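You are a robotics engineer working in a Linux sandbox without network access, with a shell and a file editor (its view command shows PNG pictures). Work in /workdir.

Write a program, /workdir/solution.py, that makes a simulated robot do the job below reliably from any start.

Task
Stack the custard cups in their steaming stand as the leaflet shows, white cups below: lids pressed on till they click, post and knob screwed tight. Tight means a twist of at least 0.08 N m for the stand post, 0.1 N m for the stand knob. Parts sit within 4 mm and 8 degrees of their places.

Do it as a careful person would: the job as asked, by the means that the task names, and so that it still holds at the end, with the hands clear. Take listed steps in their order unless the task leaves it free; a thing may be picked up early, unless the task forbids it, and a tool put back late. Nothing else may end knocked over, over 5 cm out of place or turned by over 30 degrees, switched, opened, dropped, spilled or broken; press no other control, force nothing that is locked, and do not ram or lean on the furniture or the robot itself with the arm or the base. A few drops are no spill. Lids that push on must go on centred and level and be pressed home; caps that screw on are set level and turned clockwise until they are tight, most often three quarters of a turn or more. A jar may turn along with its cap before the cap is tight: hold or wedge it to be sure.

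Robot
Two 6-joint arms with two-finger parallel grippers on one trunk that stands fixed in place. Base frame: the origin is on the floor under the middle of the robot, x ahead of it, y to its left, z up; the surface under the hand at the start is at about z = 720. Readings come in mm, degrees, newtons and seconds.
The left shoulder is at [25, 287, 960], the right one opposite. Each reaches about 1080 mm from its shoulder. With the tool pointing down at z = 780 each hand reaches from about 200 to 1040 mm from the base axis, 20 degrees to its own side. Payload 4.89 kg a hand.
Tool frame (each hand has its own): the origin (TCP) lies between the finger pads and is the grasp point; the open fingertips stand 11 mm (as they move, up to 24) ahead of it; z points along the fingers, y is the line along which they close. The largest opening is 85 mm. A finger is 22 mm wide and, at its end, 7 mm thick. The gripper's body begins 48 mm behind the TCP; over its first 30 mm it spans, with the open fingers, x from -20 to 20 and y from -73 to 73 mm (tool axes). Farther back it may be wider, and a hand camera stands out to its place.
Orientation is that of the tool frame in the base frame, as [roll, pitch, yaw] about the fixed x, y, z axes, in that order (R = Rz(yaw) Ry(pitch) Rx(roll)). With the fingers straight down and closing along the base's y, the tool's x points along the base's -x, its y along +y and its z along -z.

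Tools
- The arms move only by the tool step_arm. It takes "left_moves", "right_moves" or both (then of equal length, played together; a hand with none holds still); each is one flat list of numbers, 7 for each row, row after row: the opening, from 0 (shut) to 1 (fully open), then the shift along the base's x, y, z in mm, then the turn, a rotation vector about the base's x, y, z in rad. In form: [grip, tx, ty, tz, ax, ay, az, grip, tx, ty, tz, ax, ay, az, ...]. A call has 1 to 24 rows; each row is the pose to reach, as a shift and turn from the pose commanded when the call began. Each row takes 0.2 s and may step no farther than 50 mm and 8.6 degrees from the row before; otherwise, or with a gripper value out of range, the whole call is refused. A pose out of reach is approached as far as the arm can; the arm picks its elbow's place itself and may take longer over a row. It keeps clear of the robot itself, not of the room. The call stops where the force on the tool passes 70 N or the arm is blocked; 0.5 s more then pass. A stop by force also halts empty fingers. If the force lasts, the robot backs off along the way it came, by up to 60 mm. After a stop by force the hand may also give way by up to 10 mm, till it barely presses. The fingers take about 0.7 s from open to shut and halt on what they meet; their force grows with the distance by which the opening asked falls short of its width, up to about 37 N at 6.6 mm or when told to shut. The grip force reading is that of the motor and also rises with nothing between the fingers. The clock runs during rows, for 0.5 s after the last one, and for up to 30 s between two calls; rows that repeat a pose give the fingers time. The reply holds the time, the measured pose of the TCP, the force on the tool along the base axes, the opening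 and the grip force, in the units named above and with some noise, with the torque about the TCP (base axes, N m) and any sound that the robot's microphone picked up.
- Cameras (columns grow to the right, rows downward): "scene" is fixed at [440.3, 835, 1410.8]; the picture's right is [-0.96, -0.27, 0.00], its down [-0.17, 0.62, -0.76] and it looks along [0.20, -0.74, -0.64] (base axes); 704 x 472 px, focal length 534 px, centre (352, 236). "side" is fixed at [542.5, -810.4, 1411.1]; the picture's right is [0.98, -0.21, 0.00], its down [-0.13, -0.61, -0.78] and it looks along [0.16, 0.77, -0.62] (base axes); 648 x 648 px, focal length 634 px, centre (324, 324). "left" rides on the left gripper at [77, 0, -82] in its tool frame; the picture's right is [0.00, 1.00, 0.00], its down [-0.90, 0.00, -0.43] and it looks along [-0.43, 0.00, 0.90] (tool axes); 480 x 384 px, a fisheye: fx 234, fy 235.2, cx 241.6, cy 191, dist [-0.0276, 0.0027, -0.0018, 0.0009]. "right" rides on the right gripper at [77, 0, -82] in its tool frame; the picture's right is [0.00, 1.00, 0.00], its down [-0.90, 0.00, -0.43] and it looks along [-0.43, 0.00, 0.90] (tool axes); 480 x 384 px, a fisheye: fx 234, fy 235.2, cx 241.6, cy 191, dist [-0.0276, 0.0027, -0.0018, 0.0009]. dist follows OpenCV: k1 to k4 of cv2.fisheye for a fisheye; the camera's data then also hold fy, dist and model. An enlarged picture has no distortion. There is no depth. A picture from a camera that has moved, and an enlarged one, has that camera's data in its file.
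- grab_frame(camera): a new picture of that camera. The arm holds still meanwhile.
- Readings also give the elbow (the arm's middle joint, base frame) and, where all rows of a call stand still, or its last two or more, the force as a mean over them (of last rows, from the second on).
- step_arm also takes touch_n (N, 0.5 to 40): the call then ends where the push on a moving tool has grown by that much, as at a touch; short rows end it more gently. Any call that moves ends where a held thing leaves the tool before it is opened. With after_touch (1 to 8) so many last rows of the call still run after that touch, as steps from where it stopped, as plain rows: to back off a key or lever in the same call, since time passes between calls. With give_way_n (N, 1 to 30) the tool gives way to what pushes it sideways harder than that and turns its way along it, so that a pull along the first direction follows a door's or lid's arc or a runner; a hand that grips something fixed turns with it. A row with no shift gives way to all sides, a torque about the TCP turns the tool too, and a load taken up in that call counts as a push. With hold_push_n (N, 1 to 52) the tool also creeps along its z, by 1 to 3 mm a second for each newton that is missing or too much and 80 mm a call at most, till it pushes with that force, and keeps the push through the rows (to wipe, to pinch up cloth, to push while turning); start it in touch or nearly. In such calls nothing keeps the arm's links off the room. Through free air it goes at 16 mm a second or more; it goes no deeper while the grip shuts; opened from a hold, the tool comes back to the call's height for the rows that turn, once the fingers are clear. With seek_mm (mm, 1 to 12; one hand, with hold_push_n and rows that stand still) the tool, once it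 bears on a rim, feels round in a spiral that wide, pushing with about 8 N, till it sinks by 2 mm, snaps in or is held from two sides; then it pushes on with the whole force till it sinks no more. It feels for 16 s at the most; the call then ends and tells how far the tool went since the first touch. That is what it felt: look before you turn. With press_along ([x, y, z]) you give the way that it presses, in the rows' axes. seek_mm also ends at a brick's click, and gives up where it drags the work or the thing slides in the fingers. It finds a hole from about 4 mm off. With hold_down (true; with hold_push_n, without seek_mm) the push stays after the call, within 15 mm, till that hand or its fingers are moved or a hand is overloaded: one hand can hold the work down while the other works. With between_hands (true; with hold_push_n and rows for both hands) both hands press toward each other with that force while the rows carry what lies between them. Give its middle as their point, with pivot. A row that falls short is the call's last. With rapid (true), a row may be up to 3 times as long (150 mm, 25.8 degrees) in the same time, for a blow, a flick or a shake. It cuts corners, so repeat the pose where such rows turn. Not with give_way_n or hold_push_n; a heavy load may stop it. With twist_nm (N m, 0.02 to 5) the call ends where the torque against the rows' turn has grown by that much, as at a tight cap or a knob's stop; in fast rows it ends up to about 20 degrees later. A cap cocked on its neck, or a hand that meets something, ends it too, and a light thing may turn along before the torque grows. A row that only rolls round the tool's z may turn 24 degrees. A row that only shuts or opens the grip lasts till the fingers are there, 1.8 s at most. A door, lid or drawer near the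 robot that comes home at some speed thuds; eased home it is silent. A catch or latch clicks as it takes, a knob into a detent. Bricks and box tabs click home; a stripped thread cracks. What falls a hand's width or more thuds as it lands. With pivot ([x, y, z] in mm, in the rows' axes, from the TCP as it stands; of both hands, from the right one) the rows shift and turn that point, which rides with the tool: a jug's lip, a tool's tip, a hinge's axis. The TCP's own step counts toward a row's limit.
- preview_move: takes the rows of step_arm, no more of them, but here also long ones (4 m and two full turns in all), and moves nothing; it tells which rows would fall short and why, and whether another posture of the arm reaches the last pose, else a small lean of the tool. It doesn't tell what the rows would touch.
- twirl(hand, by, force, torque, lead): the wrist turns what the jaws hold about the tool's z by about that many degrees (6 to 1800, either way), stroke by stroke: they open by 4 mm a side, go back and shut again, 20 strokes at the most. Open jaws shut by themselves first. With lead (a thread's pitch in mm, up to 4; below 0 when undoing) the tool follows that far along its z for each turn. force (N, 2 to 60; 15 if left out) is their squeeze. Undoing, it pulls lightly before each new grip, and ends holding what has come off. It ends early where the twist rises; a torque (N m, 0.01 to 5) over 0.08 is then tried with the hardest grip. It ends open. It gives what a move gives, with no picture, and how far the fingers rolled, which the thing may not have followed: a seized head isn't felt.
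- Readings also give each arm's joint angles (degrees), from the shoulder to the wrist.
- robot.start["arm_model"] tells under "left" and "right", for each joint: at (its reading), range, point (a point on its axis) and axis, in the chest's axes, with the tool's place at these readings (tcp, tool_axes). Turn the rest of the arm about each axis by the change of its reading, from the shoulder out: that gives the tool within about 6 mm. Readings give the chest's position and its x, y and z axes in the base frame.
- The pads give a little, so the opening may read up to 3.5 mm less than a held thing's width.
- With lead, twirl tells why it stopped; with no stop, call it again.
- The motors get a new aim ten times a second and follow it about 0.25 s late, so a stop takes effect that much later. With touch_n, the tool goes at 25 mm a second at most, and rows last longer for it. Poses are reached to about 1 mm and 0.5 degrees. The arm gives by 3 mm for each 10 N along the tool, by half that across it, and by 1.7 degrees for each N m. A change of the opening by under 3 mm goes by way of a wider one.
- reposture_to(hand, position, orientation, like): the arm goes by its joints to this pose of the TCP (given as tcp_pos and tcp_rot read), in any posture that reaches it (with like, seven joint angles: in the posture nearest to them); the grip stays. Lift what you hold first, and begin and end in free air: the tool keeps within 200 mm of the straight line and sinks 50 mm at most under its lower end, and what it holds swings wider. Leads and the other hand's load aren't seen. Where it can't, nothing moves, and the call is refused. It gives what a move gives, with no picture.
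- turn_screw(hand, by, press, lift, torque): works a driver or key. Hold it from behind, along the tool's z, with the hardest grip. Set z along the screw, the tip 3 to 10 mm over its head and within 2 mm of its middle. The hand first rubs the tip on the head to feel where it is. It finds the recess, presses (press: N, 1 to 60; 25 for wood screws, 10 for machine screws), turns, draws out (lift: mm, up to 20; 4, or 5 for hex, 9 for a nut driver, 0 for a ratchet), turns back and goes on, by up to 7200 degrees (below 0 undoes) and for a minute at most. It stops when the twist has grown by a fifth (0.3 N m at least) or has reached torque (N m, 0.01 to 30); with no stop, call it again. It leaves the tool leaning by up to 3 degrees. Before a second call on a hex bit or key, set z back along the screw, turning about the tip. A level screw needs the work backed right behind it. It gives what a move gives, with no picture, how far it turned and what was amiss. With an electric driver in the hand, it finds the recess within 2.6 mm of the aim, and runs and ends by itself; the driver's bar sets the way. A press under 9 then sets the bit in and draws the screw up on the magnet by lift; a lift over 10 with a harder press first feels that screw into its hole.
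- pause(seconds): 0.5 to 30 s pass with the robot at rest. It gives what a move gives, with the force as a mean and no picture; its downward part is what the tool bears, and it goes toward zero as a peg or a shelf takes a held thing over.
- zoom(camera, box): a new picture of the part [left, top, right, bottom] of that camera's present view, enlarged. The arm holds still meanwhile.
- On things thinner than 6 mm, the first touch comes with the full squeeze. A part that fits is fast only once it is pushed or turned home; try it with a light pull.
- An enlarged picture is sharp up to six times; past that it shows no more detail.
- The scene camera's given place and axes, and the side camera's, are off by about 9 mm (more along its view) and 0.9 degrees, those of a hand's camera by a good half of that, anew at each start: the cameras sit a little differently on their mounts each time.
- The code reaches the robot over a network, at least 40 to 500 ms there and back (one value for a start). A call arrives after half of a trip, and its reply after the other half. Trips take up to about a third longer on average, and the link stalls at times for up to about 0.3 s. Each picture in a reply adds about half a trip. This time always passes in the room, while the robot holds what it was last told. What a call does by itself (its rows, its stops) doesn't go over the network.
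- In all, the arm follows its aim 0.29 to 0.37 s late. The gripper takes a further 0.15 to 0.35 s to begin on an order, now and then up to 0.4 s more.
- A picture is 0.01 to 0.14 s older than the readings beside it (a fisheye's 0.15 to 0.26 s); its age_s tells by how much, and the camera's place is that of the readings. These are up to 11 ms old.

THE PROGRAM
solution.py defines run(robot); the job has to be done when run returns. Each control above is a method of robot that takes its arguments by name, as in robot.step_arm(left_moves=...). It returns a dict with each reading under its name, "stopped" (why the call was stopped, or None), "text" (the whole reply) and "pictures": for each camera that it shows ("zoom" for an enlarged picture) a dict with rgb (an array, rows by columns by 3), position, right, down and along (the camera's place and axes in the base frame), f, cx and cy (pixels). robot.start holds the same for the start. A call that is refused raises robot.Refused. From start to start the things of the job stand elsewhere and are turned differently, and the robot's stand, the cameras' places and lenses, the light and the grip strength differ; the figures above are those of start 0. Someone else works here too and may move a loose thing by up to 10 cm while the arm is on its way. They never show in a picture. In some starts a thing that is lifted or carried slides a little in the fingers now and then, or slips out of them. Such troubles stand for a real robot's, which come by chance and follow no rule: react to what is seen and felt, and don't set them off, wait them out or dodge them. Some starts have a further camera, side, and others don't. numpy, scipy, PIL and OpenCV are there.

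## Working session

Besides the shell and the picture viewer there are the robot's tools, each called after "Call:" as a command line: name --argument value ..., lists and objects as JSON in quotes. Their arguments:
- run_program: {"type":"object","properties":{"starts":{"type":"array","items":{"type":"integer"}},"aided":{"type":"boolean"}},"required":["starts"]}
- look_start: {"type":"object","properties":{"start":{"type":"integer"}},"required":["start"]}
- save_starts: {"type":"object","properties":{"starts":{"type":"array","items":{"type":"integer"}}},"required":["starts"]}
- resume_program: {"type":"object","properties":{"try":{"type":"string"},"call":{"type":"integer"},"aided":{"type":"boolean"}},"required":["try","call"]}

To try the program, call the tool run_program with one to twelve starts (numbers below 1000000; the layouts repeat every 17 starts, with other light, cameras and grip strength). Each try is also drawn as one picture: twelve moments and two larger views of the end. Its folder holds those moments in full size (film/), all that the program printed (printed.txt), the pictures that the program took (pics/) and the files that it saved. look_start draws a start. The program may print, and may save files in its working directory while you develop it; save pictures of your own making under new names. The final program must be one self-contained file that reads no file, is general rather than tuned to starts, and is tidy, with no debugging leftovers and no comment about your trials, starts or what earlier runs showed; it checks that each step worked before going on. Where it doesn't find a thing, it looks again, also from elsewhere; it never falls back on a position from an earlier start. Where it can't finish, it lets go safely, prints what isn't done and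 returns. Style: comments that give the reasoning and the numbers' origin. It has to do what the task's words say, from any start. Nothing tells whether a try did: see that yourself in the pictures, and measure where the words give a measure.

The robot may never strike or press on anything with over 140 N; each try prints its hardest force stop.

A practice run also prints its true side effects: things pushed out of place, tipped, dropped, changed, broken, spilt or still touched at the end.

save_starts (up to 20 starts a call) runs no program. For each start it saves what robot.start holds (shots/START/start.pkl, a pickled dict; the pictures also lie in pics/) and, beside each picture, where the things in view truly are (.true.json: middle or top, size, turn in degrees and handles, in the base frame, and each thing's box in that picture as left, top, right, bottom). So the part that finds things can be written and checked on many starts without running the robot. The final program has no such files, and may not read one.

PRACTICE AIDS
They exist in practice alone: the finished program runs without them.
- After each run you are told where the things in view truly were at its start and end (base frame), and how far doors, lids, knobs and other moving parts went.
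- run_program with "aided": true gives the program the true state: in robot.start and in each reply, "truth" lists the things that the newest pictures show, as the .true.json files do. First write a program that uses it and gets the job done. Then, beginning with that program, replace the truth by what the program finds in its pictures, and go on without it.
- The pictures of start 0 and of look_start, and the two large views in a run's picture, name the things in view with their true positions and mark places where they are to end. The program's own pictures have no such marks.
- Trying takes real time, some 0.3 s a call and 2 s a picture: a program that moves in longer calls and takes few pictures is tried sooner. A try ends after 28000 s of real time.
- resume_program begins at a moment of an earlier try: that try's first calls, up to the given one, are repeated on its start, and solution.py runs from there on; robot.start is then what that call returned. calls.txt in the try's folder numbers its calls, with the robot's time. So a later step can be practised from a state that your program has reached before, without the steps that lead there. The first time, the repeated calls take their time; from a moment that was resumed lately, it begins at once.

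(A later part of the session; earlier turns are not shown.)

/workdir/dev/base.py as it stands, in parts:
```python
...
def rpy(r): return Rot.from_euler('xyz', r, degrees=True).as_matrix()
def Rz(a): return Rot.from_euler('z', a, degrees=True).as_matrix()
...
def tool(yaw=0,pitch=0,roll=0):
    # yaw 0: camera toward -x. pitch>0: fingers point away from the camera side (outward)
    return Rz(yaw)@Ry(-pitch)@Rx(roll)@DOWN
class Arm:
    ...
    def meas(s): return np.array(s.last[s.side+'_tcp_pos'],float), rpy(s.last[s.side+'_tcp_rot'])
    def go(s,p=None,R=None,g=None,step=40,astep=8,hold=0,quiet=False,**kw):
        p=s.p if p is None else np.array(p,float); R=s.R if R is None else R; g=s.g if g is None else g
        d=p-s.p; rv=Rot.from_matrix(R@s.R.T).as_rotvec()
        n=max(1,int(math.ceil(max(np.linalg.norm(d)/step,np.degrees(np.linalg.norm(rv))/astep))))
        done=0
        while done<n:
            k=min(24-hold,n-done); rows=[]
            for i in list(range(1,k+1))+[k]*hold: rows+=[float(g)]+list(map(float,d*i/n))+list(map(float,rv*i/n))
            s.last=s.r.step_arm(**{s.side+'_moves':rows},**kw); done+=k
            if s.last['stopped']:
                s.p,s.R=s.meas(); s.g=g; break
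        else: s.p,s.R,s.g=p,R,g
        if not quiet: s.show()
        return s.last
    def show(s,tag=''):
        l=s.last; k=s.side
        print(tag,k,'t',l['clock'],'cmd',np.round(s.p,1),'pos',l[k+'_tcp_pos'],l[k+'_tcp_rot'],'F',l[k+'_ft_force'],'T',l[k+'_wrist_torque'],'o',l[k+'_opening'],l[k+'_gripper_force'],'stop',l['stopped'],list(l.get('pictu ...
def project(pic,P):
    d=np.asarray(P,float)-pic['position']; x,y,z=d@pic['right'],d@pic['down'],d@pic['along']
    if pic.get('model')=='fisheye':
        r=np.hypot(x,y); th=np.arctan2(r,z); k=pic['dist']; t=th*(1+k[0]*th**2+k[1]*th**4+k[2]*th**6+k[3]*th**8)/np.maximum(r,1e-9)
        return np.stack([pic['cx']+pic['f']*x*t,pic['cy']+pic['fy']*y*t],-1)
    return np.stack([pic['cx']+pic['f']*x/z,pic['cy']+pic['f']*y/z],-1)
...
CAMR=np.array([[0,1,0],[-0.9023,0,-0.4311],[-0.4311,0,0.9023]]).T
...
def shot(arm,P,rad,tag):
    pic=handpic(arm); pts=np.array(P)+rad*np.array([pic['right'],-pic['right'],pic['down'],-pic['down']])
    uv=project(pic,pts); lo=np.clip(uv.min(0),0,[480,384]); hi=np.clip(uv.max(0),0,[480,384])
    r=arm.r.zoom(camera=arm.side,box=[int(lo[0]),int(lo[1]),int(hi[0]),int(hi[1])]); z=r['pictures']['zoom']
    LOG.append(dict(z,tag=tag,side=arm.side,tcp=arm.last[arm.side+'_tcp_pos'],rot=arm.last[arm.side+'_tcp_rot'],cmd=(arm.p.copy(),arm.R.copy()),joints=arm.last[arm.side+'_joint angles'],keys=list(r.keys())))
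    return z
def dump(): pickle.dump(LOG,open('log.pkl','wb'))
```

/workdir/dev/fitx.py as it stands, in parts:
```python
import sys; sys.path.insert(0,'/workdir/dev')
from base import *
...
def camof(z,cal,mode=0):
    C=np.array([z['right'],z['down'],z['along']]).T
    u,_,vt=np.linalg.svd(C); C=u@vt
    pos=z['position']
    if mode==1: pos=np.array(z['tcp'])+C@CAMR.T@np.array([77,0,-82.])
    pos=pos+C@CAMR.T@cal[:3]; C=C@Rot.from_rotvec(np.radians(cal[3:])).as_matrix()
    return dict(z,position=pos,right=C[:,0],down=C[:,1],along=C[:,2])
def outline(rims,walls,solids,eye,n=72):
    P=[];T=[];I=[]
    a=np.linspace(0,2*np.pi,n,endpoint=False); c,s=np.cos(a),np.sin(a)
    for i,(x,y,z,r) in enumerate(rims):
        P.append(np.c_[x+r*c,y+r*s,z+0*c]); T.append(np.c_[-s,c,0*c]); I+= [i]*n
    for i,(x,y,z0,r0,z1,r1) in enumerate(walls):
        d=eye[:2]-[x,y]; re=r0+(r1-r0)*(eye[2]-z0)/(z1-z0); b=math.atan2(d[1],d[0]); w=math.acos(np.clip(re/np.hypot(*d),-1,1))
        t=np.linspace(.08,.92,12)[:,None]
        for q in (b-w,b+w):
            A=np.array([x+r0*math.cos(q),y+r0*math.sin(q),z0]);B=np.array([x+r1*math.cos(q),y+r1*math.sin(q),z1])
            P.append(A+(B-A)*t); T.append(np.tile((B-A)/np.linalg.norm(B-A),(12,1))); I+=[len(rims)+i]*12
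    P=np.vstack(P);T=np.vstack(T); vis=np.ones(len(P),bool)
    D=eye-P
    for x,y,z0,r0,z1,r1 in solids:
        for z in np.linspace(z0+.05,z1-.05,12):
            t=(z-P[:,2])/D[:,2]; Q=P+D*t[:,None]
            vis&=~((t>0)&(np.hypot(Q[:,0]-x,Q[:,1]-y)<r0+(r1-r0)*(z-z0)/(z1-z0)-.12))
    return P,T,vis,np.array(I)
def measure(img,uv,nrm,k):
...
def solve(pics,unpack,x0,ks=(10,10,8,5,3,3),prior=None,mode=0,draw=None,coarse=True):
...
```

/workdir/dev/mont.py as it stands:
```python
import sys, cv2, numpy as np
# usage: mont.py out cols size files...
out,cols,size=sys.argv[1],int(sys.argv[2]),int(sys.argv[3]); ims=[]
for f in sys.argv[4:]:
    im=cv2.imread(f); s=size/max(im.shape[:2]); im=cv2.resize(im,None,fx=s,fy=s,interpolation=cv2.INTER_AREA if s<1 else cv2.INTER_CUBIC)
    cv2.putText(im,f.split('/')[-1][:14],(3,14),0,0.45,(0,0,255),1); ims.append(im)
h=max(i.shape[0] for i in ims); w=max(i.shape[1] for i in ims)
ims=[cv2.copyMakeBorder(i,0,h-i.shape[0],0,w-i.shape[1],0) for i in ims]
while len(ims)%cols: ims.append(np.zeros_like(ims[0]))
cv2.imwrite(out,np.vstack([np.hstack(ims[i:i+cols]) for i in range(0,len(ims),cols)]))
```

View /tmp/m.png

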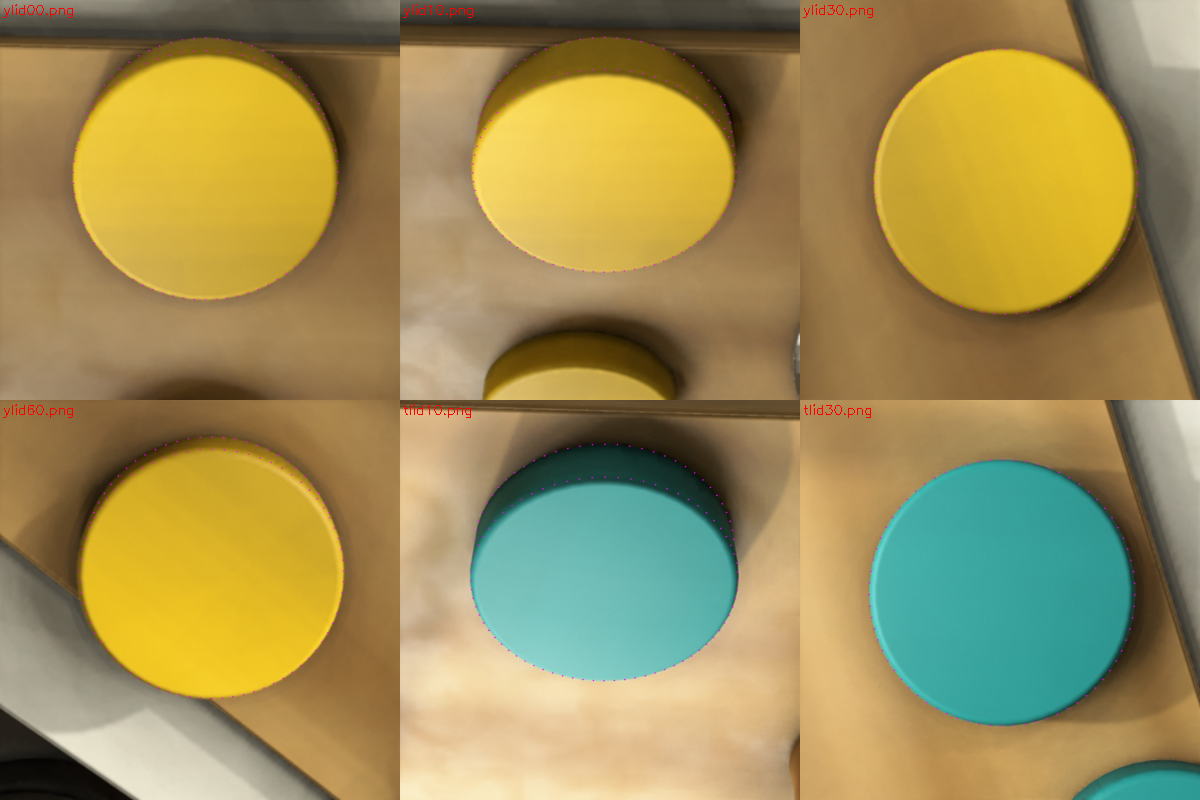

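```bash
cd /workdir; python3 - <<'EOF'
s=open('dev/fitx.py').read()
s=s.replace("    return P,T,vis,np.array(I)","""    I=np.array(I)
    if sil:
        for i in sil:
            m=I==i; rad=P[m,:2]-rims[i][:2]; vis[m]&=((eye[:2]-P[m,:2])*rad).sum(1)<0
    return P,T,vis,I""").replace("def outline(rims,walls,solids,eye,n=72)","def outline(rims,walls,solids,sil,eye,n=72)")
open('dev/fitx.py','w').write(s)
EOF
cat > /tmp/a.py <<'EOF'
import sys; sys.path.insert(0,'dev')
from fitx import *
L=pickle.load(open('runs/004_start0/log.pkl','rb'))
LID=([(0,0,0,30),(0,0,11.4,29.4)],[],[(0,0,0,30,10.4,30)],[1])
CUP=([(0,0,41.8,26),(0,0,42,23.3)],[],[],[])
COV=([(0,0,18,12),(0,0,18,7),(0,0,5,82)],[],[],[])
FOOT=([(0,0,15,88)],[],[],[])
obs=[]
for tag,P,S in(('ylid',[602,253,728],LID),('tlid',[604,-176,728],LID),('wcup',[694,129,728],CUP),('bcup',[674,-98,728],CUP)):
  for j,z in enumerate([z for z in L if z['tag']==tag]):
    x,o,s=solve([z],lambda x,i:(np.zeros(6),list(x[:3])+[0,0,0],S),P,draw=tag+str(j))
    cam=camof(z,np.zeros(6)); C=np.array([cam['right'],cam['down'],cam['along']]).T
    h=42 if 'cup' in tag else 6
    obs.append((tag,z,C.T@(x+[0,0,h]-cam['position']),np.array(P)+[0,0,h])); print(tag,x,o)
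pickle.dump(obs,open('/tmp/obs.pkl','wb'))
for side in ('left','right'):
  ob=[o for o in obs if o[1]['side']==side]; tags=sorted({o[0] for o in ob})
  for mode in (0,1):
    def res(x,full=False):
        r=[]
        for tag,z,v,P in ob:
            cam=camof(z,x[:6],mode); C=np.array([cam['right'],cam['down'],cam['along']]).T; k=tags.index(tag)
            w=C.T@(P+x[6+3*k:9+3*k]-cam['position']); r.append([*(w[:2]-v[:2]*w[2]/v[2]),(w[2]-v[2])*(1 if full else .05)])
        return np.array(r) if full else np.r_[np.ravel(r),x[3:6]*.2]
    s=least_squares(res,np.zeros(12)); print(side,mode,s.x,np.sqrt((res(s.x,True)**2).mean(0))); print(res(s.x,True).T)
EOF
time python3 /tmp/a.py | tail -16
```

```text
left 0 [-14.95   0.28  -1.83   2.8   -0.38  -0.37   1.15   0.09   0.18   1.53  -0.01   0.41] [0.38 0.62 4.52]
[[ 0.16  0.12  0.34 -0.39 -0.18  0.08 -0.25  0.54 -0.12 -0.1  -0.15 -0.9   0.63  0.23]
 [ 0.49  0.21 -1.01  0.26 -0.79  0.49  0.1   0.64 -0.08  0.42 -0.61  0.53 -1.25  0.59]
 [ 3.02  2.57 -5.97  4.53 -3.66  2.24  1.36 -5.2   3.8  -5.17  0.66 -5.22 -8.35 -5.33]]
left 1 [-16.54   1.03  -1.77   3.25  -0.63  -0.14   0.22  -0.33  -0.07   0.5   -0.41   0.13] [0.46 0.63 4.57]
[[-0.15  0.15  0.35 -0.33 -0.05  0.24 -0.35  0.83 -0.3  -0.33 -0.04 -0.98  0.78  0.18]
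 [ 0.33  0.46 -1.13  0.36 -0.83  0.3   0.27  0.59 -0.25  0.49 -0.65  0.55 -1.1   0.63]
 [ 2.77  2.45 -5.82  4.3  -3.63  2.17  1.48 -5.34  3.77 -5.66  0.56 -4.98 -8.69 -5.62]]
right 0 [-14.19  -2.66  -2.37   3.11   0.88   0.03  -0.49   0.51   1.47  -0.66   1.44   0.91] [0.38 0.72 5.08]
[[ 0.28 -0.18 -0.4  -0.27  0.63  0.16 -0.08  0.17 -0.08  0.2  -0.02 -0.99  0.36  0.2 ]
 [-1.5   0.56 -0.44  0.53 -0.49  0.54  0.52 -0.24 -0.34  0.89 -0.19  1.3  -0.35 -0.79]
 [-9.48  4.47 -3.3   5.99 -2.19  4.24  4.03  0.85 -1.85 -4.67 -5.38 -4.67 -7.11 -6.19]]
right 1 [-15.35  -2.4   -1.91   3.44   0.75   0.14   0.39  -0.31   1.13   0.21   0.66   0.17] [0.4  0.72 5.18]
[[ 0.23 -0.12 -0.28 -0.28  0.65  0.17 -0.25  0.13 -0.1   0.34 -0.   -1.07  0.45  0.15]
 [-1.44  0.51 -0.49  0.47 -0.34  0.62  0.32 -0.45 -0.08  0.63  0.08  1.48 -0.38 -0.94]
 [-9.46  4.91 -3.24  5.85 -1.75  4.63  4.28  0.58 -2.15 -4.72 -5.49 -4.87 -7.25 -6.42]]
real	0m9.016s
user	0m8.906s
sys	0m0.429s
```

```bash
cd /workdir; python3 /tmp/a.py | head -28 | paste - - ;  python3 dev/mont.py /tmp/m.png 3 420 /tmp/wcup[012]0.png /tmp/bcup[045]0.png
```

```text
ylid [596.73 254.06 732.53] [0.32]	ylid [596.28 254.11 729.65] [0.32]
ylid [601.87 251.16 724.68] [0.79]	ylid [600.4  249.07 736.13] [0.22]
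ylid [603.76 256.62 726.79] [0.84]	ylid [602.18 260.11 729.9 ] [0.35]
ylid [608.99 255.64 731.12] [0.42]	tlid [ 604.72 -175.38  722.1 ] [0.82]
tlid [ 596.39 -174.94  731.88] [0.22]	tlid [ 602.83 -176.4   727.32] [0.91]
tlid [ 602.43 -177.86  737.37] [0.1]	tlid [ 601.45 -172.81  728.27] [0.66]
tlid [ 600.5  -168.66  732.34] [0.28]	tlid [ 607.13 -170.77  733.77] [0.27]
wcup [690.26 129.65 724.49] [1.12]	wcup [686.17 130.25 730.39] [0.33]
wcup [692.37 125.04 724.59] [1.15]	wcup [692.3  124.96 732.15] [0.8]
wcup [695.43 134.37 724.54] [1.26]	wcup [695.43 129.6  722.38] [1.09]
wcup [699.43 131.53 724.38] [1.29]	bcup [668.71 -97.88 731.62] [1.06]
bcup [670.2  -97.67 728.28] [0.4]	bcup [ 672.7  -101.09  726.01] [1.13]
bcup [ 672.43 -101.06  726.58] [0.88]	bcup [672.86 -93.45 725.9 ] [0.94]
bcup [672.85 -97.56 724.44] [1.12]	bcup [674.36 -96.17 725.37] [0.88]
```

View /tmp/m.png

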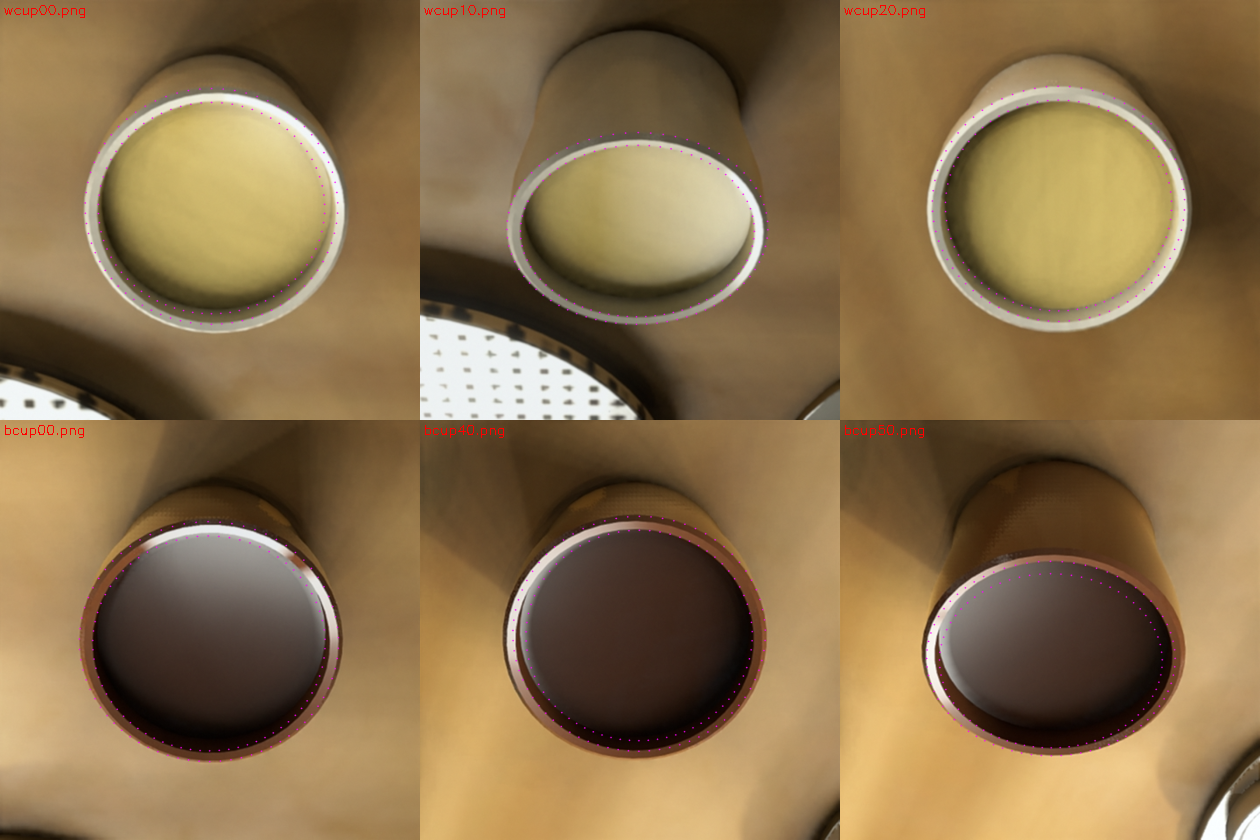

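```bash
cd /workdir; cat > dev/fit2.py <<'EOF'
import sys; sys.path.insert(0,'/workdir/dev')
from fitx import *
from scipy.ndimage import maximum_filter1d, gaussian_filter1d
def lab(z): return cv2.cvtColor(z['rgb'].astype(np.float32)/255,cv2.COLOR_RGB2Lab)*np.float32([1,1.5,1.5])
def moved(p,R,d): return p+d[:3],Rot.from_rotvec(np.radians([d[3],d[4],0])).as_matrix()@R@Rz(d[5])
def profiles(img,uv,n,half,step):
    s=np.arange(-half-1,half+2)*step; t=n[:,::-1]*[1,-1]; rows=[]
    for o in (-1.5,0,1.5):
        q=(uv[:,None]+n[:,None]*s[None,:,None]+t[:,None]*o*max(step,1)).astype(np.float32)
        rows.append(cv2.remap(img,q[...,0],q[...,1],cv2.INTER_LINEAR,borderMode=cv2.BORDER_REPLICATE))
    m=sum(rows)/3
    G=np.linalg.norm(m[:,2:]-m[:,:-2],axis=2)/(2*step)-np.linalg.norm(rows[2]-rows[0],axis=2)[:,1:-1]/(3*max(step,1))*.5
    return np.maximum(G,0)
def search(cams,shape,p,R,spread,seed=0):
    rng=np.random.default_rng(seed); spread=np.array(spread,float); labs=[lab(c) for c in cams]
    for scale in (1,.35,.12):
        Js=[];Es=[];steps=[]
        for cam,img in zip(cams,labs):
            P,T,vis,I=outline(*shape,R.T@(cam['position']-p),n=48); P,T=P[vis],T[vis]
            uv=project(cam,P@R.T+p); t=project(cam,(P+.1*T)@R.T+p)-uv; n=t[:,::-1]*[1,-1]; n/=np.linalg.norm(n,axis=1)[:,None]
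            J=[]
            for d in np.diag(spread*scale*.01):
                p2,R2=moved(p,R,d); J.append(((project(cam,P@R2.T+p2)-uv)*n).sum(1)*100)
            J=np.array(J).T; step=max(.5,np.percentile(np.linalg.norm(J,axis=1),90)*1.3/40)
            sig=max(.9,step*.8); G=profiles(cv2.GaussianBlur(img,(0,0),sig),uv,n,40,step)*sig
            E=G/(G+2.); E=E-gaussian_filter1d(E,4*sig/step,axis=1)*.7
            Js.append(J/step); Es.append(E)
        J=np.vstack(Js).astype(np.float32); E=np.vstack(Es); row=np.arange(len(E))*81
        X=rng.uniform(-1,1,(3000,6)).astype(np.float32); X[0]=0
        for w,noise in ((5,.15),(3,.08),(3,.04),(1,.02),(1,.01),(1,0)):
            tab=gaussian_filter1d(maximum_filter1d(E,w,axis=1),.7,axis=1).ravel()
            sc=tab[np.clip((X@J.T+40.5).astype(int),0,80)+row].mean(1)
            best=X[np.argsort(-sc)[:40]]
            X=np.vstack([best,(np.repeat(best,25,0)+noise*rng.standard_normal((1000,6))).astype(np.float32)])
        p,R=moved(p,R,best[0]*spread*scale)
    return p,R,sc.max()
def toq(p,R):
    z=R[:,2]; ax=np.cross([0,0,1],z); a=np.degrees(np.arcsin(np.linalg.norm(ax))); rv=ax/max(np.linalg.norm(ax),1e-9)*a
    Y=Rot.from_rotvec(np.radians(rv)).as_matrix().T@R
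    return list(p)+[rv[0],rv[1],np.degrees(np.arctan2(Y[1,0],Y[0,0]))]
EOF
python3 - <<'EOF'
s=open('/tmp/a.py').read()
s=s.replace('from fitx','from fit2').replace("    x,o,s=solve([z],lambda x,i:(np.zeros(6),list(x[:3])+[0,0,0],S),P,draw=tag+str(j))","    p,R,sc=search([camof(z,np.zeros(6))],S,np.array(P,float),np.eye(3),[9,9,10,0,0,0])\n    x,o,s=solve([z],lambda x,i:(np.zeros(6),list(x[:3])+[0,0,0],S),p,ks=(3,3),coarse=False,draw=tag+str(j))")
open('/tmp/a.py','w').write(s)
EOF
time python3 /tmp/a.py >/tmp/o; head -28 /tmp/o | paste - - ; tail -16 /tmp/o
```

```text
ylid [596.71 254.06 732.57] [0.31]	ylid [596.27 254.11 729.66] [0.3]
ylid [600.55 247.67 731.45] [0.39]	ylid [600.4  249.07 736.13] [0.21]
ylid [602.49 259.41 732.35] [0.3]	ylid [602.19 260.11 729.9 ] [0.3]
ylid [609.   255.63 731.11] [0.42]	tlid [ 597.94 -175.04  734.23] [0.26]
tlid [ 596.37 -174.93  731.9 ] [0.25]	tlid [ 601.77 -179.85  733.84] [0.26]
tlid [ 602.43 -177.86  737.36] [0.11]	tlid [ 600.84 -170.    733.63] [0.29]
tlid [ 600.5  -168.66  732.34] [0.23]	tlid [ 607.13 -170.76  733.77] [0.28]
wcup [687.68 130.6  733.33] [0.26]	wcup [686.15 130.26 730.42] [0.34]
wcup [691.44 122.91 733.92] [0.24]	wcup [691.83 125.24 735.78] [0.19]
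wcup [693.59 136.4  733.35] [0.2]	wcup [693.12 137.73 731.44] [0.29]
wcup [701.13 133.16 733.7 ] [0.18]	bcup [667.36 -97.41 734.36] [0.33]
bcup [665.22 -97.69 732.47] [0.34]	bcup [ 671.79 -103.1   734.51] [0.35]
bcup [ 672.96 -100.03  736.29] [0.37]	bcup [671.07 -91.32 734.89] [0.3]
bcup [670.55 -89.69 732.79] [0.38]	bcup [678.33 -92.54 734.8 ] [0.35]
left 0 [-7.87 -0.82  4.58  0.33 -0.09 -0.33  0.83  0.32 -0.33  1.49 -0.1   0.06] [0.18 0.13 1.16]
[[ 0.1   0.08  0.32 -0.35 -0.02  0.05 -0.19 -0.12  0.23  0.21 -0.2  -0.06 -0.08  0.05]
 [ 0.19 -0.16 -0.22 -0.02 -0.02  0.21 -0.05  0.03  0.11 -0.18  0.12 -0.04  0.03 -0.02]
 [-0.43 -1.12 -1.8   1.08 -0.77 -1.31 -2.1   0.73  0.64  1.28  1.1   0.71  0.89  1.12]]
left 1 [-9.21 -0.02  4.57  0.73 -0.36 -0.01 -0.1  -0.12 -0.6   0.46 -0.5  -0.19] [0.18 0.12 1.09]
[[-0.2   0.11  0.32 -0.29  0.11  0.21 -0.3   0.16  0.04 -0.02 -0.09 -0.13  0.08  0.01]
 [ 0.03  0.1  -0.34  0.08 -0.07  0.02  0.12 -0.02 -0.08 -0.1   0.08 -0.04  0.19  0.03]
 [-0.64 -1.18 -1.61  0.91 -0.69 -1.35 -1.93  0.7   0.71  0.89  1.09  1.05  0.67  0.94]]
right 0 [-6.16 -0.15  6.32  0.1   0.21 -0.46 -0.33  1.02 -0.69 -0.8   1.39  0.74] [0.09 0.14 1.17]
[[-0.04 -0.11 -0.03 -0.06  0.18  0.08 -0.03 -0.04  0.21 -0.1  -0.05  0.04 -0.04 -0.01]
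 [-0.17 -0.05  0.09  0.03 -0.1   0.02  0.19  0.17 -0.22  0.17 -0.23 -0.05  0.02  0.13]
 [-1.1  -1.23 -1.39  0.58 -1.7  -1.35 -1.42  0.74  1.3   0.92  0.9   1.17  0.95  1.19]]
right 1 [-7.41  0.13  6.65  0.48  0.08 -0.4   0.55  0.19 -1.03  0.07  0.6   0.05] [0.11 0.07 0.98]
[[-0.09 -0.05  0.1  -0.07  0.2   0.09 -0.19 -0.08  0.17  0.03 -0.04 -0.05  0.05 -0.06]
 [-0.1  -0.09  0.04 -0.04  0.04  0.1  -0.01 -0.04  0.04 -0.09  0.04  0.13 -0.02 -0.02]
 [-1.09 -0.79 -1.34  0.43 -1.26 -0.96 -1.18  0.51  1.07  0.9   0.85  1.03  0.86  1.  ]]
real	0m4.640s
user	0m6.281s
sys	0m0.164s
```

```bash
cd /workdir; python3 - <<'EOF'
s=open('dev/fitx.py').read()
s=s.replace("    if mode==1: pos","    if mode==2: C=rpy(z['rot'])@CAMR\n    if mode>=1: pos")
open('dev/fitx.py','w').write(s)
EOF
sed -i 's/for mode in (0,1)/for mode in (2,)/' /tmp/a.py; python3 /tmp/a.py | grep -E '^(left|right)'; python3 dev/mont.py /tmp/m.png 2 640 /tmp/z22* /tmp/z15* /tmp/z29* /tmp/z26*
```

```text
left 2 [-8.9   0.12  4.49  0.67 -0.41 -0.01 -0.12 -0.18 -0.56  0.42 -0.61 -0.01] [0.16 0.13 1.16]
right 2 [-7.21  0.24  6.42  0.44  0.03 -0.31  0.45  0.11 -0.8   0.01  0.47  0.38] [0.11 0.07 1.03]
```

View /tmp/m.png

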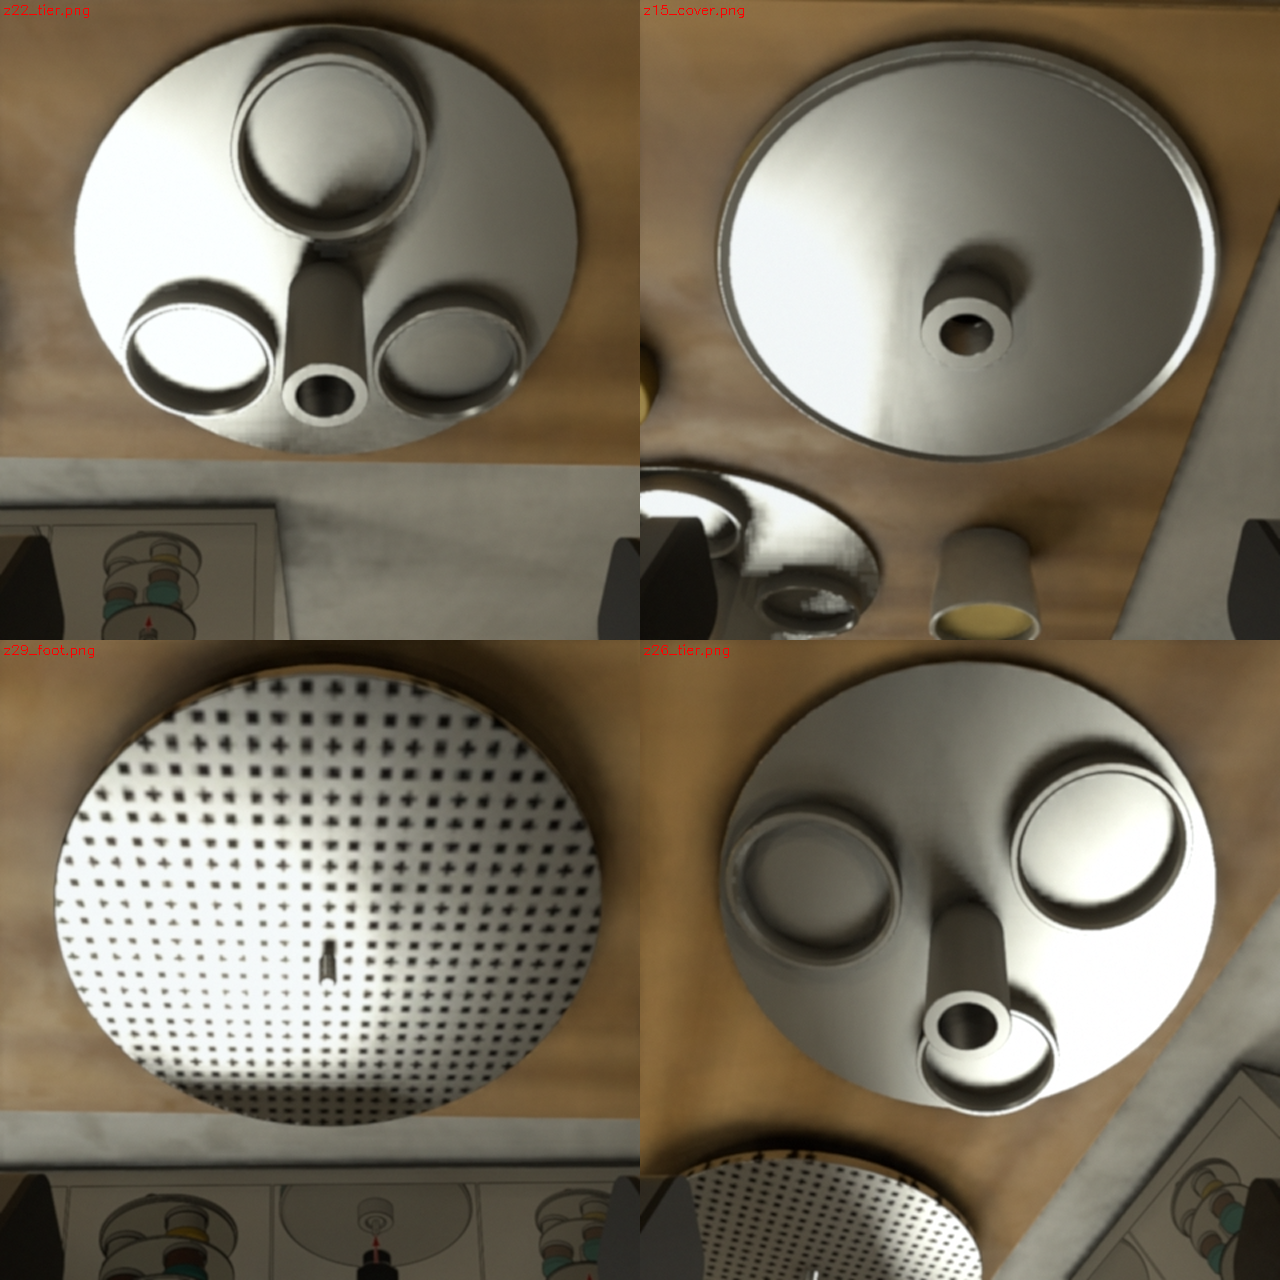

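```bash
cd /workdir; cat > /tmp/b.py <<'EOF'
import sys; sys.path.insert(0,'dev')
from fit2 import *
from scipy.ndimage import maximum_filter
L=pickle.load(open('runs/004_start0/log.pkl','rb'))
CAL={'left':np.array([-8.9,0.12,4.49,0.67,-0.41,-0.01]),'right':np.array([-7.21,0.24,6.42,0.44,0.03,-0.31])}
def cams(tag): return [camof(z,CAL[z['side']],2) for z in L if z['tag']==tag]
def zr(cs,c,zs,rs,n=8,name=''):
    a=np.linspace(0,2*np.pi,72,endpoint=False); Z,Rr,A=np.meshgrid(zs,rs,a,indexing='ij'); S=0
    P=np.stack([c[0]+Rr*np.cos(A),c[1]+Rr*np.sin(A),c[2]+Z],-1); T=np.stack([-np.sin(A),np.cos(A),0*A],-1)
    for cam in cs:
        im=cv2.GaussianBlur(lab(cam),(0,0),.8); gx=cv2.Sobel(im,-1,1,0)/8; gy=cv2.Sobel(im,-1,0,1)/8
        uv=project(cam,P); t=project(cam,P+.1*T)-uv; t/=np.linalg.norm(t,axis=-1,keepdims=True); uv=uv.reshape(-1,72,2).astype(np.float32); t=t.reshape(-1,72,2)
        g=np.linalg.norm(cv2.remap(gx,uv[...,0],uv[...,1],1)*t[...,1:]-cv2.remap(gy,uv[...,0],uv[...,1],1)*t[...,:1],axis=-1)
        S=S+(g/(g+4)).mean(1).reshape(len(zs),len(rs))/len(cs)
    pk=np.argwhere(S==maximum_filter(S,7)); pk=sorted(pk,key=lambda k:-S[tuple(k)])[:n]
    print(name,'(z,r,score)',[(round(float(zs[i]),1),round(float(rs[j]),1),round(float(S[i,j]),2)) for i,j in pk])
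A=np.arange
if __name__=='__main__':
  for tag,P,S in (('tier',[839,261,728],([(0,0,2,85),(0,0,56,8.6),(0,0,56,13)],[],[],[])),('cover',[669,391,728],([(0,0,5,83),(0,0,18,7),(0,0,18,13)],[],[],[])),('foot',[830,53,728],([(0,0,15,88)],[],[],[])),
     ('wcup',[694,129,728],([(0,0,41.8,26),(0,0,42,23.3)],[],[],[])),('bcup',[674,-98,728],([(0,0,41.8,26),(0,0,42,23.3)],[],[],[])),('tlid',[604,-176,728],([(0,0,0,30),(0,0,11.4,29.4)],[],[(0,0,0,30,10.4,30)],[1]))):
    cs=cams(tag); p,R,sc=search(cs,S,np.array(P,float),np.eye(3),[3,3,3,0,0,0]); print(tag,p,sc); p[2]=728
    if tag in('tier','cover','foot'):
        zr(cs,p,A(-4,25,.25),A(72,92,.15),4,'outer')
        zr(cs,p,A(-4,62,.25),A(2,18,.15),6,'inner')
    else: zr(cs,p,A(-4,46,.25),A(18,33,.15),7)
    if tag=='tier':
        best=[]
        for k in range(3):
            a=np.radians(179+120*k); q,_,sc=search(cs,([(0,0,10,27.5),(0,0,10,25)],[],[],[]),p+[53*np.cos(a),53*np.sin(a),0],np.eye(3),[5,5,3,0,0,0]); print('ring',q-p,np.hypot(*(q-p)[:2]),np.degrees(np.arctan2((q-p)[1],(q-p)[0]))); q[2]=728
            zr(cs,q,A(-2,16,.25),A(18,33,.15),5)
EOF
time python3 /tmp/b.py
```

```text
tier [839.41 260.91 727.73] 0.3642481
outer (z,r,score) [(2.2, 85.2, 0.6), (12.0, 78.6, 0.27), (15.0, 76.8, 0.26), (24.0, 77.7, 0.25)]
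inner (z,r,score) [(55.2, 8.7, 0.69), (55.5, 12.9, 0.42), (7.2, 13.4, 0.3), (42.2, 13.4, 0.3), (45.0, 9.3, 0.29), (17.0, 13.5, 0.27)]
ring [-53.21   1.46  -0.82] 53.23312432952475 178.43195607850177
 (z,r,score) [(10.2, 24.3, 0.44), (14.0, 25.2, 0.4), (5.0, 25.3, 0.39), (5.0, 26.8, 0.38), (7.8, 27.0, 0.38)]
ring [ 24.7  -47.48   0.4 ] 53.51890094800927 -62.51887696628634
 (z,r,score) [(9.2, 26.7, 0.56), (10.2, 25.5, 0.54), (-1.5, 24.0, 0.49), (1.0, 29.5, 0.41), (3.5, 31.6, 0.35)]
ring [27.6  45.47 -1.77] 53.185465063378324 58.74513956847579
 (z,r,score) [(9.5, 24.4, 0.46), (11.2, 26.1, 0.46), (13.0, 25.3, 0.45), (-2.0, 25.0, 0.39), (2.2, 21.9, 0.35)]
cover [668.35 393.14 725.05] 0.17757449
outer (z,r,score) [(-0.8, 81.2, 0.49), (2.0, 83.1, 0.48), (5.2, 80.0, 0.47), (2.0, 79.8, 0.47)]
inner (z,r,score) [(18.8, 7.8, 0.4), (17.2, 7.4, 0.4), (6.2, 6.9, 0.32), (10.2, 9.3, 0.29), (13.2, 11.6, 0.28), (0.5, 10.5, 0.28)]
foot [830.    52.98 726.67] 0.35855377
outer (z,r,score) [(13.5, 88.2, 0.61), (19.0, 83.7, 0.38), (5.0, 89.3, 0.35), (24.8, 76.2, 0.31)]
inner (z,r,score) [(27.2, 2.0, 0.48), (22.0, 3.0, 0.48), (15.2, 8.3, 0.48), (26.0, 2.9, 0.46), (14.8, 2.7, 0.46), (9.0, 2.6, 0.46)]
wcup [693.85 128.83 727.43] 0.37785077
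 (z,r,score) [(41.5, 23.4, 0.67), (41.0, 26.1, 0.62), (42.2, 25.0, 0.61), (39.0, 22.9, 0.45), (35.2, 23.4, 0.42), (33.5, 24.3, 0.41), (37.0, 24.0, 0.41)]
bcup [674.41 -97.83 727.32] 0.3996042
 (z,r,score) [(41.5, 23.4, 0.7), (42.0, 25.0, 0.61), (40.8, 26.1, 0.59), (37.8, 25.5, 0.4), (33.8, 24.3, 0.37), (38.2, 22.8, 0.37), (37.5, 24.0, 0.37)]
tlid [ 603.98 -175.57  728.32] 0.39403257
 (z,r,score) [(10.8, 29.7, 0.66), (28.8, 27.0, 0.21), (32.8, 26.4, 0.2), (12.0, 31.9, 0.2), (36.8, 25.8, 0.19), (41.8, 25.0, 0.18), (44.2, 24.6, 0.18)]
real	0m27.071s
user	0m24.273s
sys	0m6.704s
```

```bash
cd /workdir; cat >> dev/base.py <<'EOF'
def extra(r):
    std=('clock','left_tcp','right_tcp','left_ft','right_ft','left_wrist','right_wrist','left_open','right_open','left_grip','right_grip','left_joint','right_joint','left_elbow','right_elbow','chest','left joints','right joints')
    t=[l for l in r['text'].split('\n') if not l.startswith(std)]
    if t: print('    >>',t,[k for k in r if not k.startswith(std) and k not in('text','stopped','pictures')])
def fine(A,p,R=None,g=None):
    A.go(p,R,g,hold=1,quiet=True); R=A.R if R is None else R
    m,Rm=A.meas(); A.go(A.p+(np.array(p)-m),R@Rm.T@A.R,hold=1)
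def call(A,name,**kw):
    A.last=getattr(A.r,name)(**kw); A.show(name); extra(A.last); return A.last
EOF
sed -i "s/        if not quiet: s.show()/        if not quiet: s.show(); extra(s.last)/" dev/base.py
cat > dev/e3.py <<'EOF'
def run(robot):
    L=Arm(robot,'left'); Rr=Arm(robot,'right')
    Rr.go([600,-150,1000],tool(0),hold=1)
    L.go([600,150,1090],tool(-90,64.5),hold=1)
    for g in (1,60/85,0):
        Rr.go(g=g,hold=5); shot(L,[600,-150,1070],130,'side%d'%(g*85))
    Rr.go(R=tool(90),hold=1)
    for g in (0,26/85,60/85,1):
        Rr.go(g=g,hold=5); shot(L,[600,-150,1070],130,'front%d'%(g*85))
    dump()
    Rr.go([700,-300,1000],tool(0),quiet=True)
    L.go([700,150,1000],tool(0),quiet=True)
    L.go([830,53,850],g=.3,quiet=True)
    L.go([830,53,775],g=0.25,hold=2)
    fine(L,[830,53,768])
    L.go(g=0,hold=0)
    call(L,'pause',seconds=1)
    L.go(L.p+[0,0,6],hold=4)
    L.go(L.p+[-35,-23,0],step=15,hold=2)
    L.go(L.p+[0,0,-12],step=2,touch_n=3)
    L.go(g=.3); L.go(L.p+[0,0,100],g=1)
    shot(L,[795,30,742],100,'foot')
    L.go([650,300,950])
    Rr.go([863,-318,920],g=.5,quiet=True)
    fine(Rr,[863,-318,885])
    Rr.go(Rr.p+[0,0,-40],hold=1)
    Rr.go(g=0)
    Rr.go(Rr.p+[0,0,70],hold=4)
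    Rr.go([795,30,915],hold=1)
    fine(Rr,[795,30,880])
    shot(Rr,[795,30,770],40,'postin')
    Rr.go(Rr.p+[0,0,-25],step=2,touch_n=3)
    shot(Rr,[795,30,770],40,'postin')
    Rr.go(hold=3,hold_push_n=8,seek_mm=4)
    shot(Rr,[795,30,770],40,'postin')
    call(Rr,'twirl',hand='right',by=720,force=20,torque=0.12,lead=1.0)
    shot(Rr,[795,30,770],40,'postin')
    call(Rr,'twirl',hand='right',by=1800,force=20,torque=0.12,lead=1.0)
    shot(Rr,[795,30,770],40,'postin')
    dump()
EOF
cat dev/base.py dev/e3.py > solution.py
```

```text
(no output)
```

Call:
run_program --starts '[0,17]'

```text
start 0: the program ran to its end; ended at 188 s after 50 calls; force stops 0; side effects: none; picture: runs/005_start0/film.png
truly, at the start (base frame, mm): stand foot middle [830.0, 53.0, 742.0], turned -91.0 degrees; cup tier middle [839.0, 261.0, 756.0], turned -91.0 degrees; vanilla custard cup middle [826.0, 400.0, 749.0], turned -70.0 degrees; vanilla custard cup middle [694.0, 129.0, 749.0], turned -91.0 degrees; vanilla custard cup middle [604.0, -2.0, 749.0], turned 101.0 degrees; cup tier middle [831.0, -155.0, 756.0], turned -91.0 degrees; chocolate custard cup middle [674.0, -98.0, 749.0], turned -3.0 degrees; chocolate custard cup middle [835.0, -387.0, 747.0], turned -125.0 degrees; chocolate custard cup middle [676.0, -390.0, 746.0], turned 133.0 degrees; drip cover middle [669.0, 391.0, 737.0], turned -91.0 degrees; stand post middle [863.0, -318.0, 799.0], turned -91.0 degrees; cup lid middle [602.0, 253.0, 734.0], turned -120.0 degrees; cup lid middle [586.0, 135.0, 734.0], turned 117.0 degrees; cup lid middle [698.0, 246.0, 734.0], turned 113.0 degrees; cup lid middle [590.0, -97.0, 734.0], turned 166.0 degrees; cup lid middle [604.0, -176.0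, 734.0], turned -91.0 degrees
truly, at the end (base frame, mm): stand foot middle [792.0, 32.0, 742.0], turned -88.0 degrees; cup tier middle [839.0, 261.0, 756.0], turned -91.0 degrees; vanilla custard cup middle [826.0, 400.0, 749.0], turned -70.0 degrees; vanilla custard cup middle [694.0, 129.0, 749.0], turned -91.0 degrees; vanilla custard cup middle [604.0, -3.0, 749.0], turned 101.0 degrees; cup tier middle [831.0, -155.0, 756.0], turned -91.0 degrees; chocolate custard cup middle [674.0, -98.0, 749.0], turned -3.0 degrees; chocolate custard cup middle [835.0, -387.0, 747.0], turned -125.0 degrees; chocolate custard cup middle [676.0, -391.0, 746.0], turned 133.0 degrees; drip cover middle [669.0, 391.0, 737.0], turned -91.0 degrees; stand post middle [792.0, 32.0, 816.0], turned -79.0 degrees; cup lid middle [602.0, 253.0, 734.0], turned -120.0 degrees; cup lid middle [586.0, 135.0, 734.0], turned 117.0 degrees; cup lid middle [698.0, 246.0, 734.0], turned 113.0 degrees; cup lid middle [590.0, -97.0, 734.0], turned 166.0 degrees; cup lid middle [604.0, -176.0, 734.0], turned -91.0 degrees
, -1.4] T [0.02, 0.0, 0.01] o 15.8 36.6 stop None [] {}
    >> ['left_mean force: [0.07, -0.17, -0.03]', 'right_mean force: [-0.41, -0.31, -0.96]'] ['left_mean force', 'right_mean force']
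 right t 79.3 cmd [795.  30. 915.] pos [795.8, 30.9, 915.2] [-180.0, -0.1, -179.8] F [0.3, 0.0, -0.4] T [-0.01, 0.04, 0.01] o 15.8 37.2 stop None [] {}
 right t 82.3 cmd [793.5  30.1 879.5] pos [794.6, 29.8, 880.1] [180.0, 0.0, 179.7] F [0.1, 0.3, -1.2] T [0.0, 0.01, 0.0] o 15.8 37.1 stop None [] {}
 right t 85.2 cmd [793.3  30.2 871.8] pos [793.3, 30.2, 871.8] [180.0, -0.1, 179.7] F [0.0, -0.4, -1.1] T [-0.01, -0.01, 0.01] o 15.8 36.7 stop stopped in row 7 (right hand): the force on the tool changed by as much as was asked; the commanded pose now lies on the row's line, as far along as the tool got [] {}
    >> ["stopped in row 7 (right hand): the force on the tool changed by as much as was asked; the commanded pose now lies on the row's line, as far along as the tool got"] ['stopped in row 7 (right hand)']
 right t 96.5 cmd [790.6  32.3 864.9] pos [790.6, 32.3, 864.9] [179.5, 0.6, 179.8] F [0.9, 0.9, -1.4] T [-0.12, 0.16, 0.0] o 15.8 36.1 stop stopped in row 4 (right hand): it sank and bears again, or is held from two sides; the commanded pose is now the measured one [] {}
    >> ['left_mean force: [0.06, 0.11, -0.09]', 'right_mean force: [1.6, 2.05, 6.26]', 'the right tool went since the first touch: [-4.0, 1.9, 0.1]', 'stopped in row 4 (right hand): it sank and bears again, or is held from two sides; the commanded pose is now the measured one'] ['left_mean force', 'right_mean force', 'the right tool went since the first touch', 'stopped in row 4 (right hand)']
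twirl right t 149.2 cmd [790.6  32.3 864.9] pos [791.4, 32.0, 862.8] [179.2, 1.6, 179.7] F [0.6, -0.1, 0.1] T [0.0, 0.03, -0.01] o 24.7 0.0 stop None [] {}
    >> ['left_mean force: [0.03, -0.06, 0.05]', 'right_mean force: [-0.03, 0.03, 0.13]', 'fingers rolled: 720.0', 'strokes: 6'] ['left_mean force', 'right_mean force', 'fingers rolled', 'strokes']
twirl right t 187.6 cmd [790.6  32.3 864.9] pos [791.2, 31.4, 862.2] [179.7, 1.6, 179.1] F [-0.6, 0.7, -0.8] T [0.04, -0.01, -0.01] o 24.5 0.1 stop the twist at the wrist rose to the torque asked for [] {}
    >> ['left_mean force: [-0.19, 0.03, -0.11]', 'right_mean force: [-0.15, -0.15, -0.06]', 'fingers rolled: 331.0', 'strokes: 5', 'stopped: the twist at the wrist rose to the torque asked for'] ['left_mean force', 'right_mean force', 'fingers rolled', 'strokes']

start 17: the program ran to its end; ended at 186 s after 50 calls; force stops 0; side effects: none; picture: runs/005_start17/film.png
truly, at the start (base frame, mm): stand foot middle [830.0, 53.0, 742.0], turned -91.0 degrees; cup tier middle [840.0, 261.0, 756.0], turned -91.0 degrees; vanilla custard cup middle [826.0, 400.0, 749.0], turned -70.0 degrees; vanilla custard cup middle [694.0, 129.0, 749.0], turned -91.0 degrees; vanilla custard cup middle [604.0, -3.0, 749.0], turned 101.0 degrees; cup tier middle [831.0, -155.0, 756.0], turned -91.0 degrees; chocolate custard cup middle [674.0, -98.0, 749.0], turned -3.0 degrees; chocolate custard cup middle [835.0, -387.0, 747.0], turned -125.0 degrees; chocolate custard cup middle [676.0, -391.0, 746.0], turned 133.0 degrees; drip cover middle [669.0, 391.0, 737.0], turned -91.0 degrees; stand post middle [863.0, -318.0, 799.0], turned -91.0 degrees; cup lid middle [602.0, 252.0, 734.0], turned -120.0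 degrees; cup lid middle [586.0, 135.0, 734.0], turned 117.0 degrees; cup lid middle [698.0, 245.0, 734.0], turned 113.0 degrees; cup lid middle [590.0, -97.0, 734.0], turned 166.0 degrees; cup lid middle [604.0, -176.0, 734.0], turned -91.0 degrees
truly, at the end (base frame, mm): stand foot middle [792.0, 26.0, 742.0], turned -84.0 degrees; cup tier middle [840.0, 261.0, 756.0], turned -91.0 degrees; vanilla custard cup middle [826.0, 400.0, 749.0], turned -70.0 degrees; vanilla custard cup middle [694.0, 129.0, 749.0], turned -91.0 degrees; vanilla custard cup middle [604.0, -3.0, 749.0], turned 101.0 degrees; cup tier middle [831.0, -155.0, 756.0], turned -91.0 degrees; chocolate custard cup middle [675.0, -98.0, 749.0], turned -3.0 degrees; chocolate custard cup middle [835.0, -388.0, 747.0], turned -125.0 degrees; chocolate custard cup middle [676.0, -391.0, 746.0], turned 133.0 degrees; drip cover middle [669.0, 391.0, 737.0], turned -91.0 degrees; stand post middle [792.0, 26.0, 816.0], turned -76.0 degrees; cup lid middle [602.0, 252.0, 734.0], turned -120.0 degrees; cup lid middle [586.0, 135.0, 734.0], turned 117.0 degrees; cup lid middle [698.0, 245.0, 734.0], turned 113.0 degrees; cup lid middle [591.0, -97.0, 734.0], turned 166.0 degrees; cup lid middle [604.0, -176.0, 734.0], turned -91.0 degrees
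0.03, 0.0, -0.01] o 15.8 35.1 stop None [] {}
    >> ['left_mean force: [-0.24, 0.34, 0.21]', 'right_mean force: [-0.14, 0.24, 0.11]'] ['left_mean force', 'right_mean force']
 right t 69.6 cmd [ 863.2 -318.5  915.7] pos [862.6, -318.5, 916.6] [180.0, 0.0, -180.0] F [0.4, -0.3, -0.6] T [0.01, 0.01, 0.01] o 15.8 34.4 stop None [] {}
    >> ['left_mean force: [0.01, -0.09, 0.22]', 'right_mean force: [-0.19, 0.06, -0.86]'] ['left_mean force', 'right_mean force']
 right t 72.5 cmd [795.  30. 915.] pos [794.0, 31.1, 914.4] [180.0, 0.0, -179.9] F [0.0, 0.7, -0.9] T [0.0, 0.03, 0.0] o 15.8 35.1 stop None [] {}
 right t 75.2 cmd [796.3  28.8 879.9] pos [795.6, 30.1, 879.8] [180.0, 0.0, -180.0] F [-1.1, 0.4, -0.5] T [-0.03, 0.0, -0.04] o 15.8 34.5 stop None [] {}
 right t 77.7 cmd [795.8  30.  872. ] pos [795.8, 30.0, 872.0] [179.9, -0.1, 180.0] F [-1.2, 0.9, -1.6] T [0.06, 0.06, 0.0] o 15.8 34.9 stop stopped in row 7 (right hand): the force on the tool changed by as much as was asked; the commanded pose now lies on the row's line, as far along as the tool got [] {}
    >> ["stopped in row 7 (right hand): the force on the tool changed by as much as was asked; the commanded pose now lies on the row's line, as far along as the tool got"] ['stopped in row 7 (right hand)']
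 right t 96.0 cmd [795.8  30.  872. ] pos [792.5, 26.4, 864.7] [-179.9, 0.2, -179.9] F [0.1, -0.8, 8.0] T [-0.01, 0.04, -0.03] o 15.8 34.4 stop None [] {}
    >> ['left_mean force: [-0.08, 0.04, -0.07]', 'right_mean force: [-2.11, 0.8, 6.66]', 'the right tool went since the first touch: [-2.7, -4.2, -0.3]'] ['left_mean force', 'right_mean force', 'the right tool went since the first touch']
twirl right t 148.2 cmd [795.8  30.  872. ] pos [792.4, 26.4, 863.4] [-179.6, 0.4, -179.0] F [-1.1, -0.6, -0.2] T [-0.02, -0.02, -0.03] o 24.7 0.0 stop None [] {}
    >> ['left_mean force: [0.13, 0.04, 0.16]', 'right_mean force: [0.05, 0.17, 0.06]', 'fingers rolled: 720.0', 'strokes: 6'] ['left_mean force', 'right_mean force', 'fingers rolled', 'strokes']
twirl right t 185.7 cmd [795.8  30.  872. ] pos [792.0, 25.9, 863.0] [-179.8, 0.7, 177.8] F [0.6, 0.3, -0.4] T [-0.01, 0.04, 0.0] o 24.4 0.0 stop the twist at the wrist rose to the torque asked for [] {}
    >> ['left_mean force: [-0.14, -0.02, -0.01]', 'right_mean force: [-0.04, -0.14, 0.04]', 'fingers rolled: 335.0', 'strokes: 5', 'stopped: the twist at the wrist rose to the torque asked for'] ['left_mean force', 'right_mean force', 'fingers rolled', 'strokes']
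```

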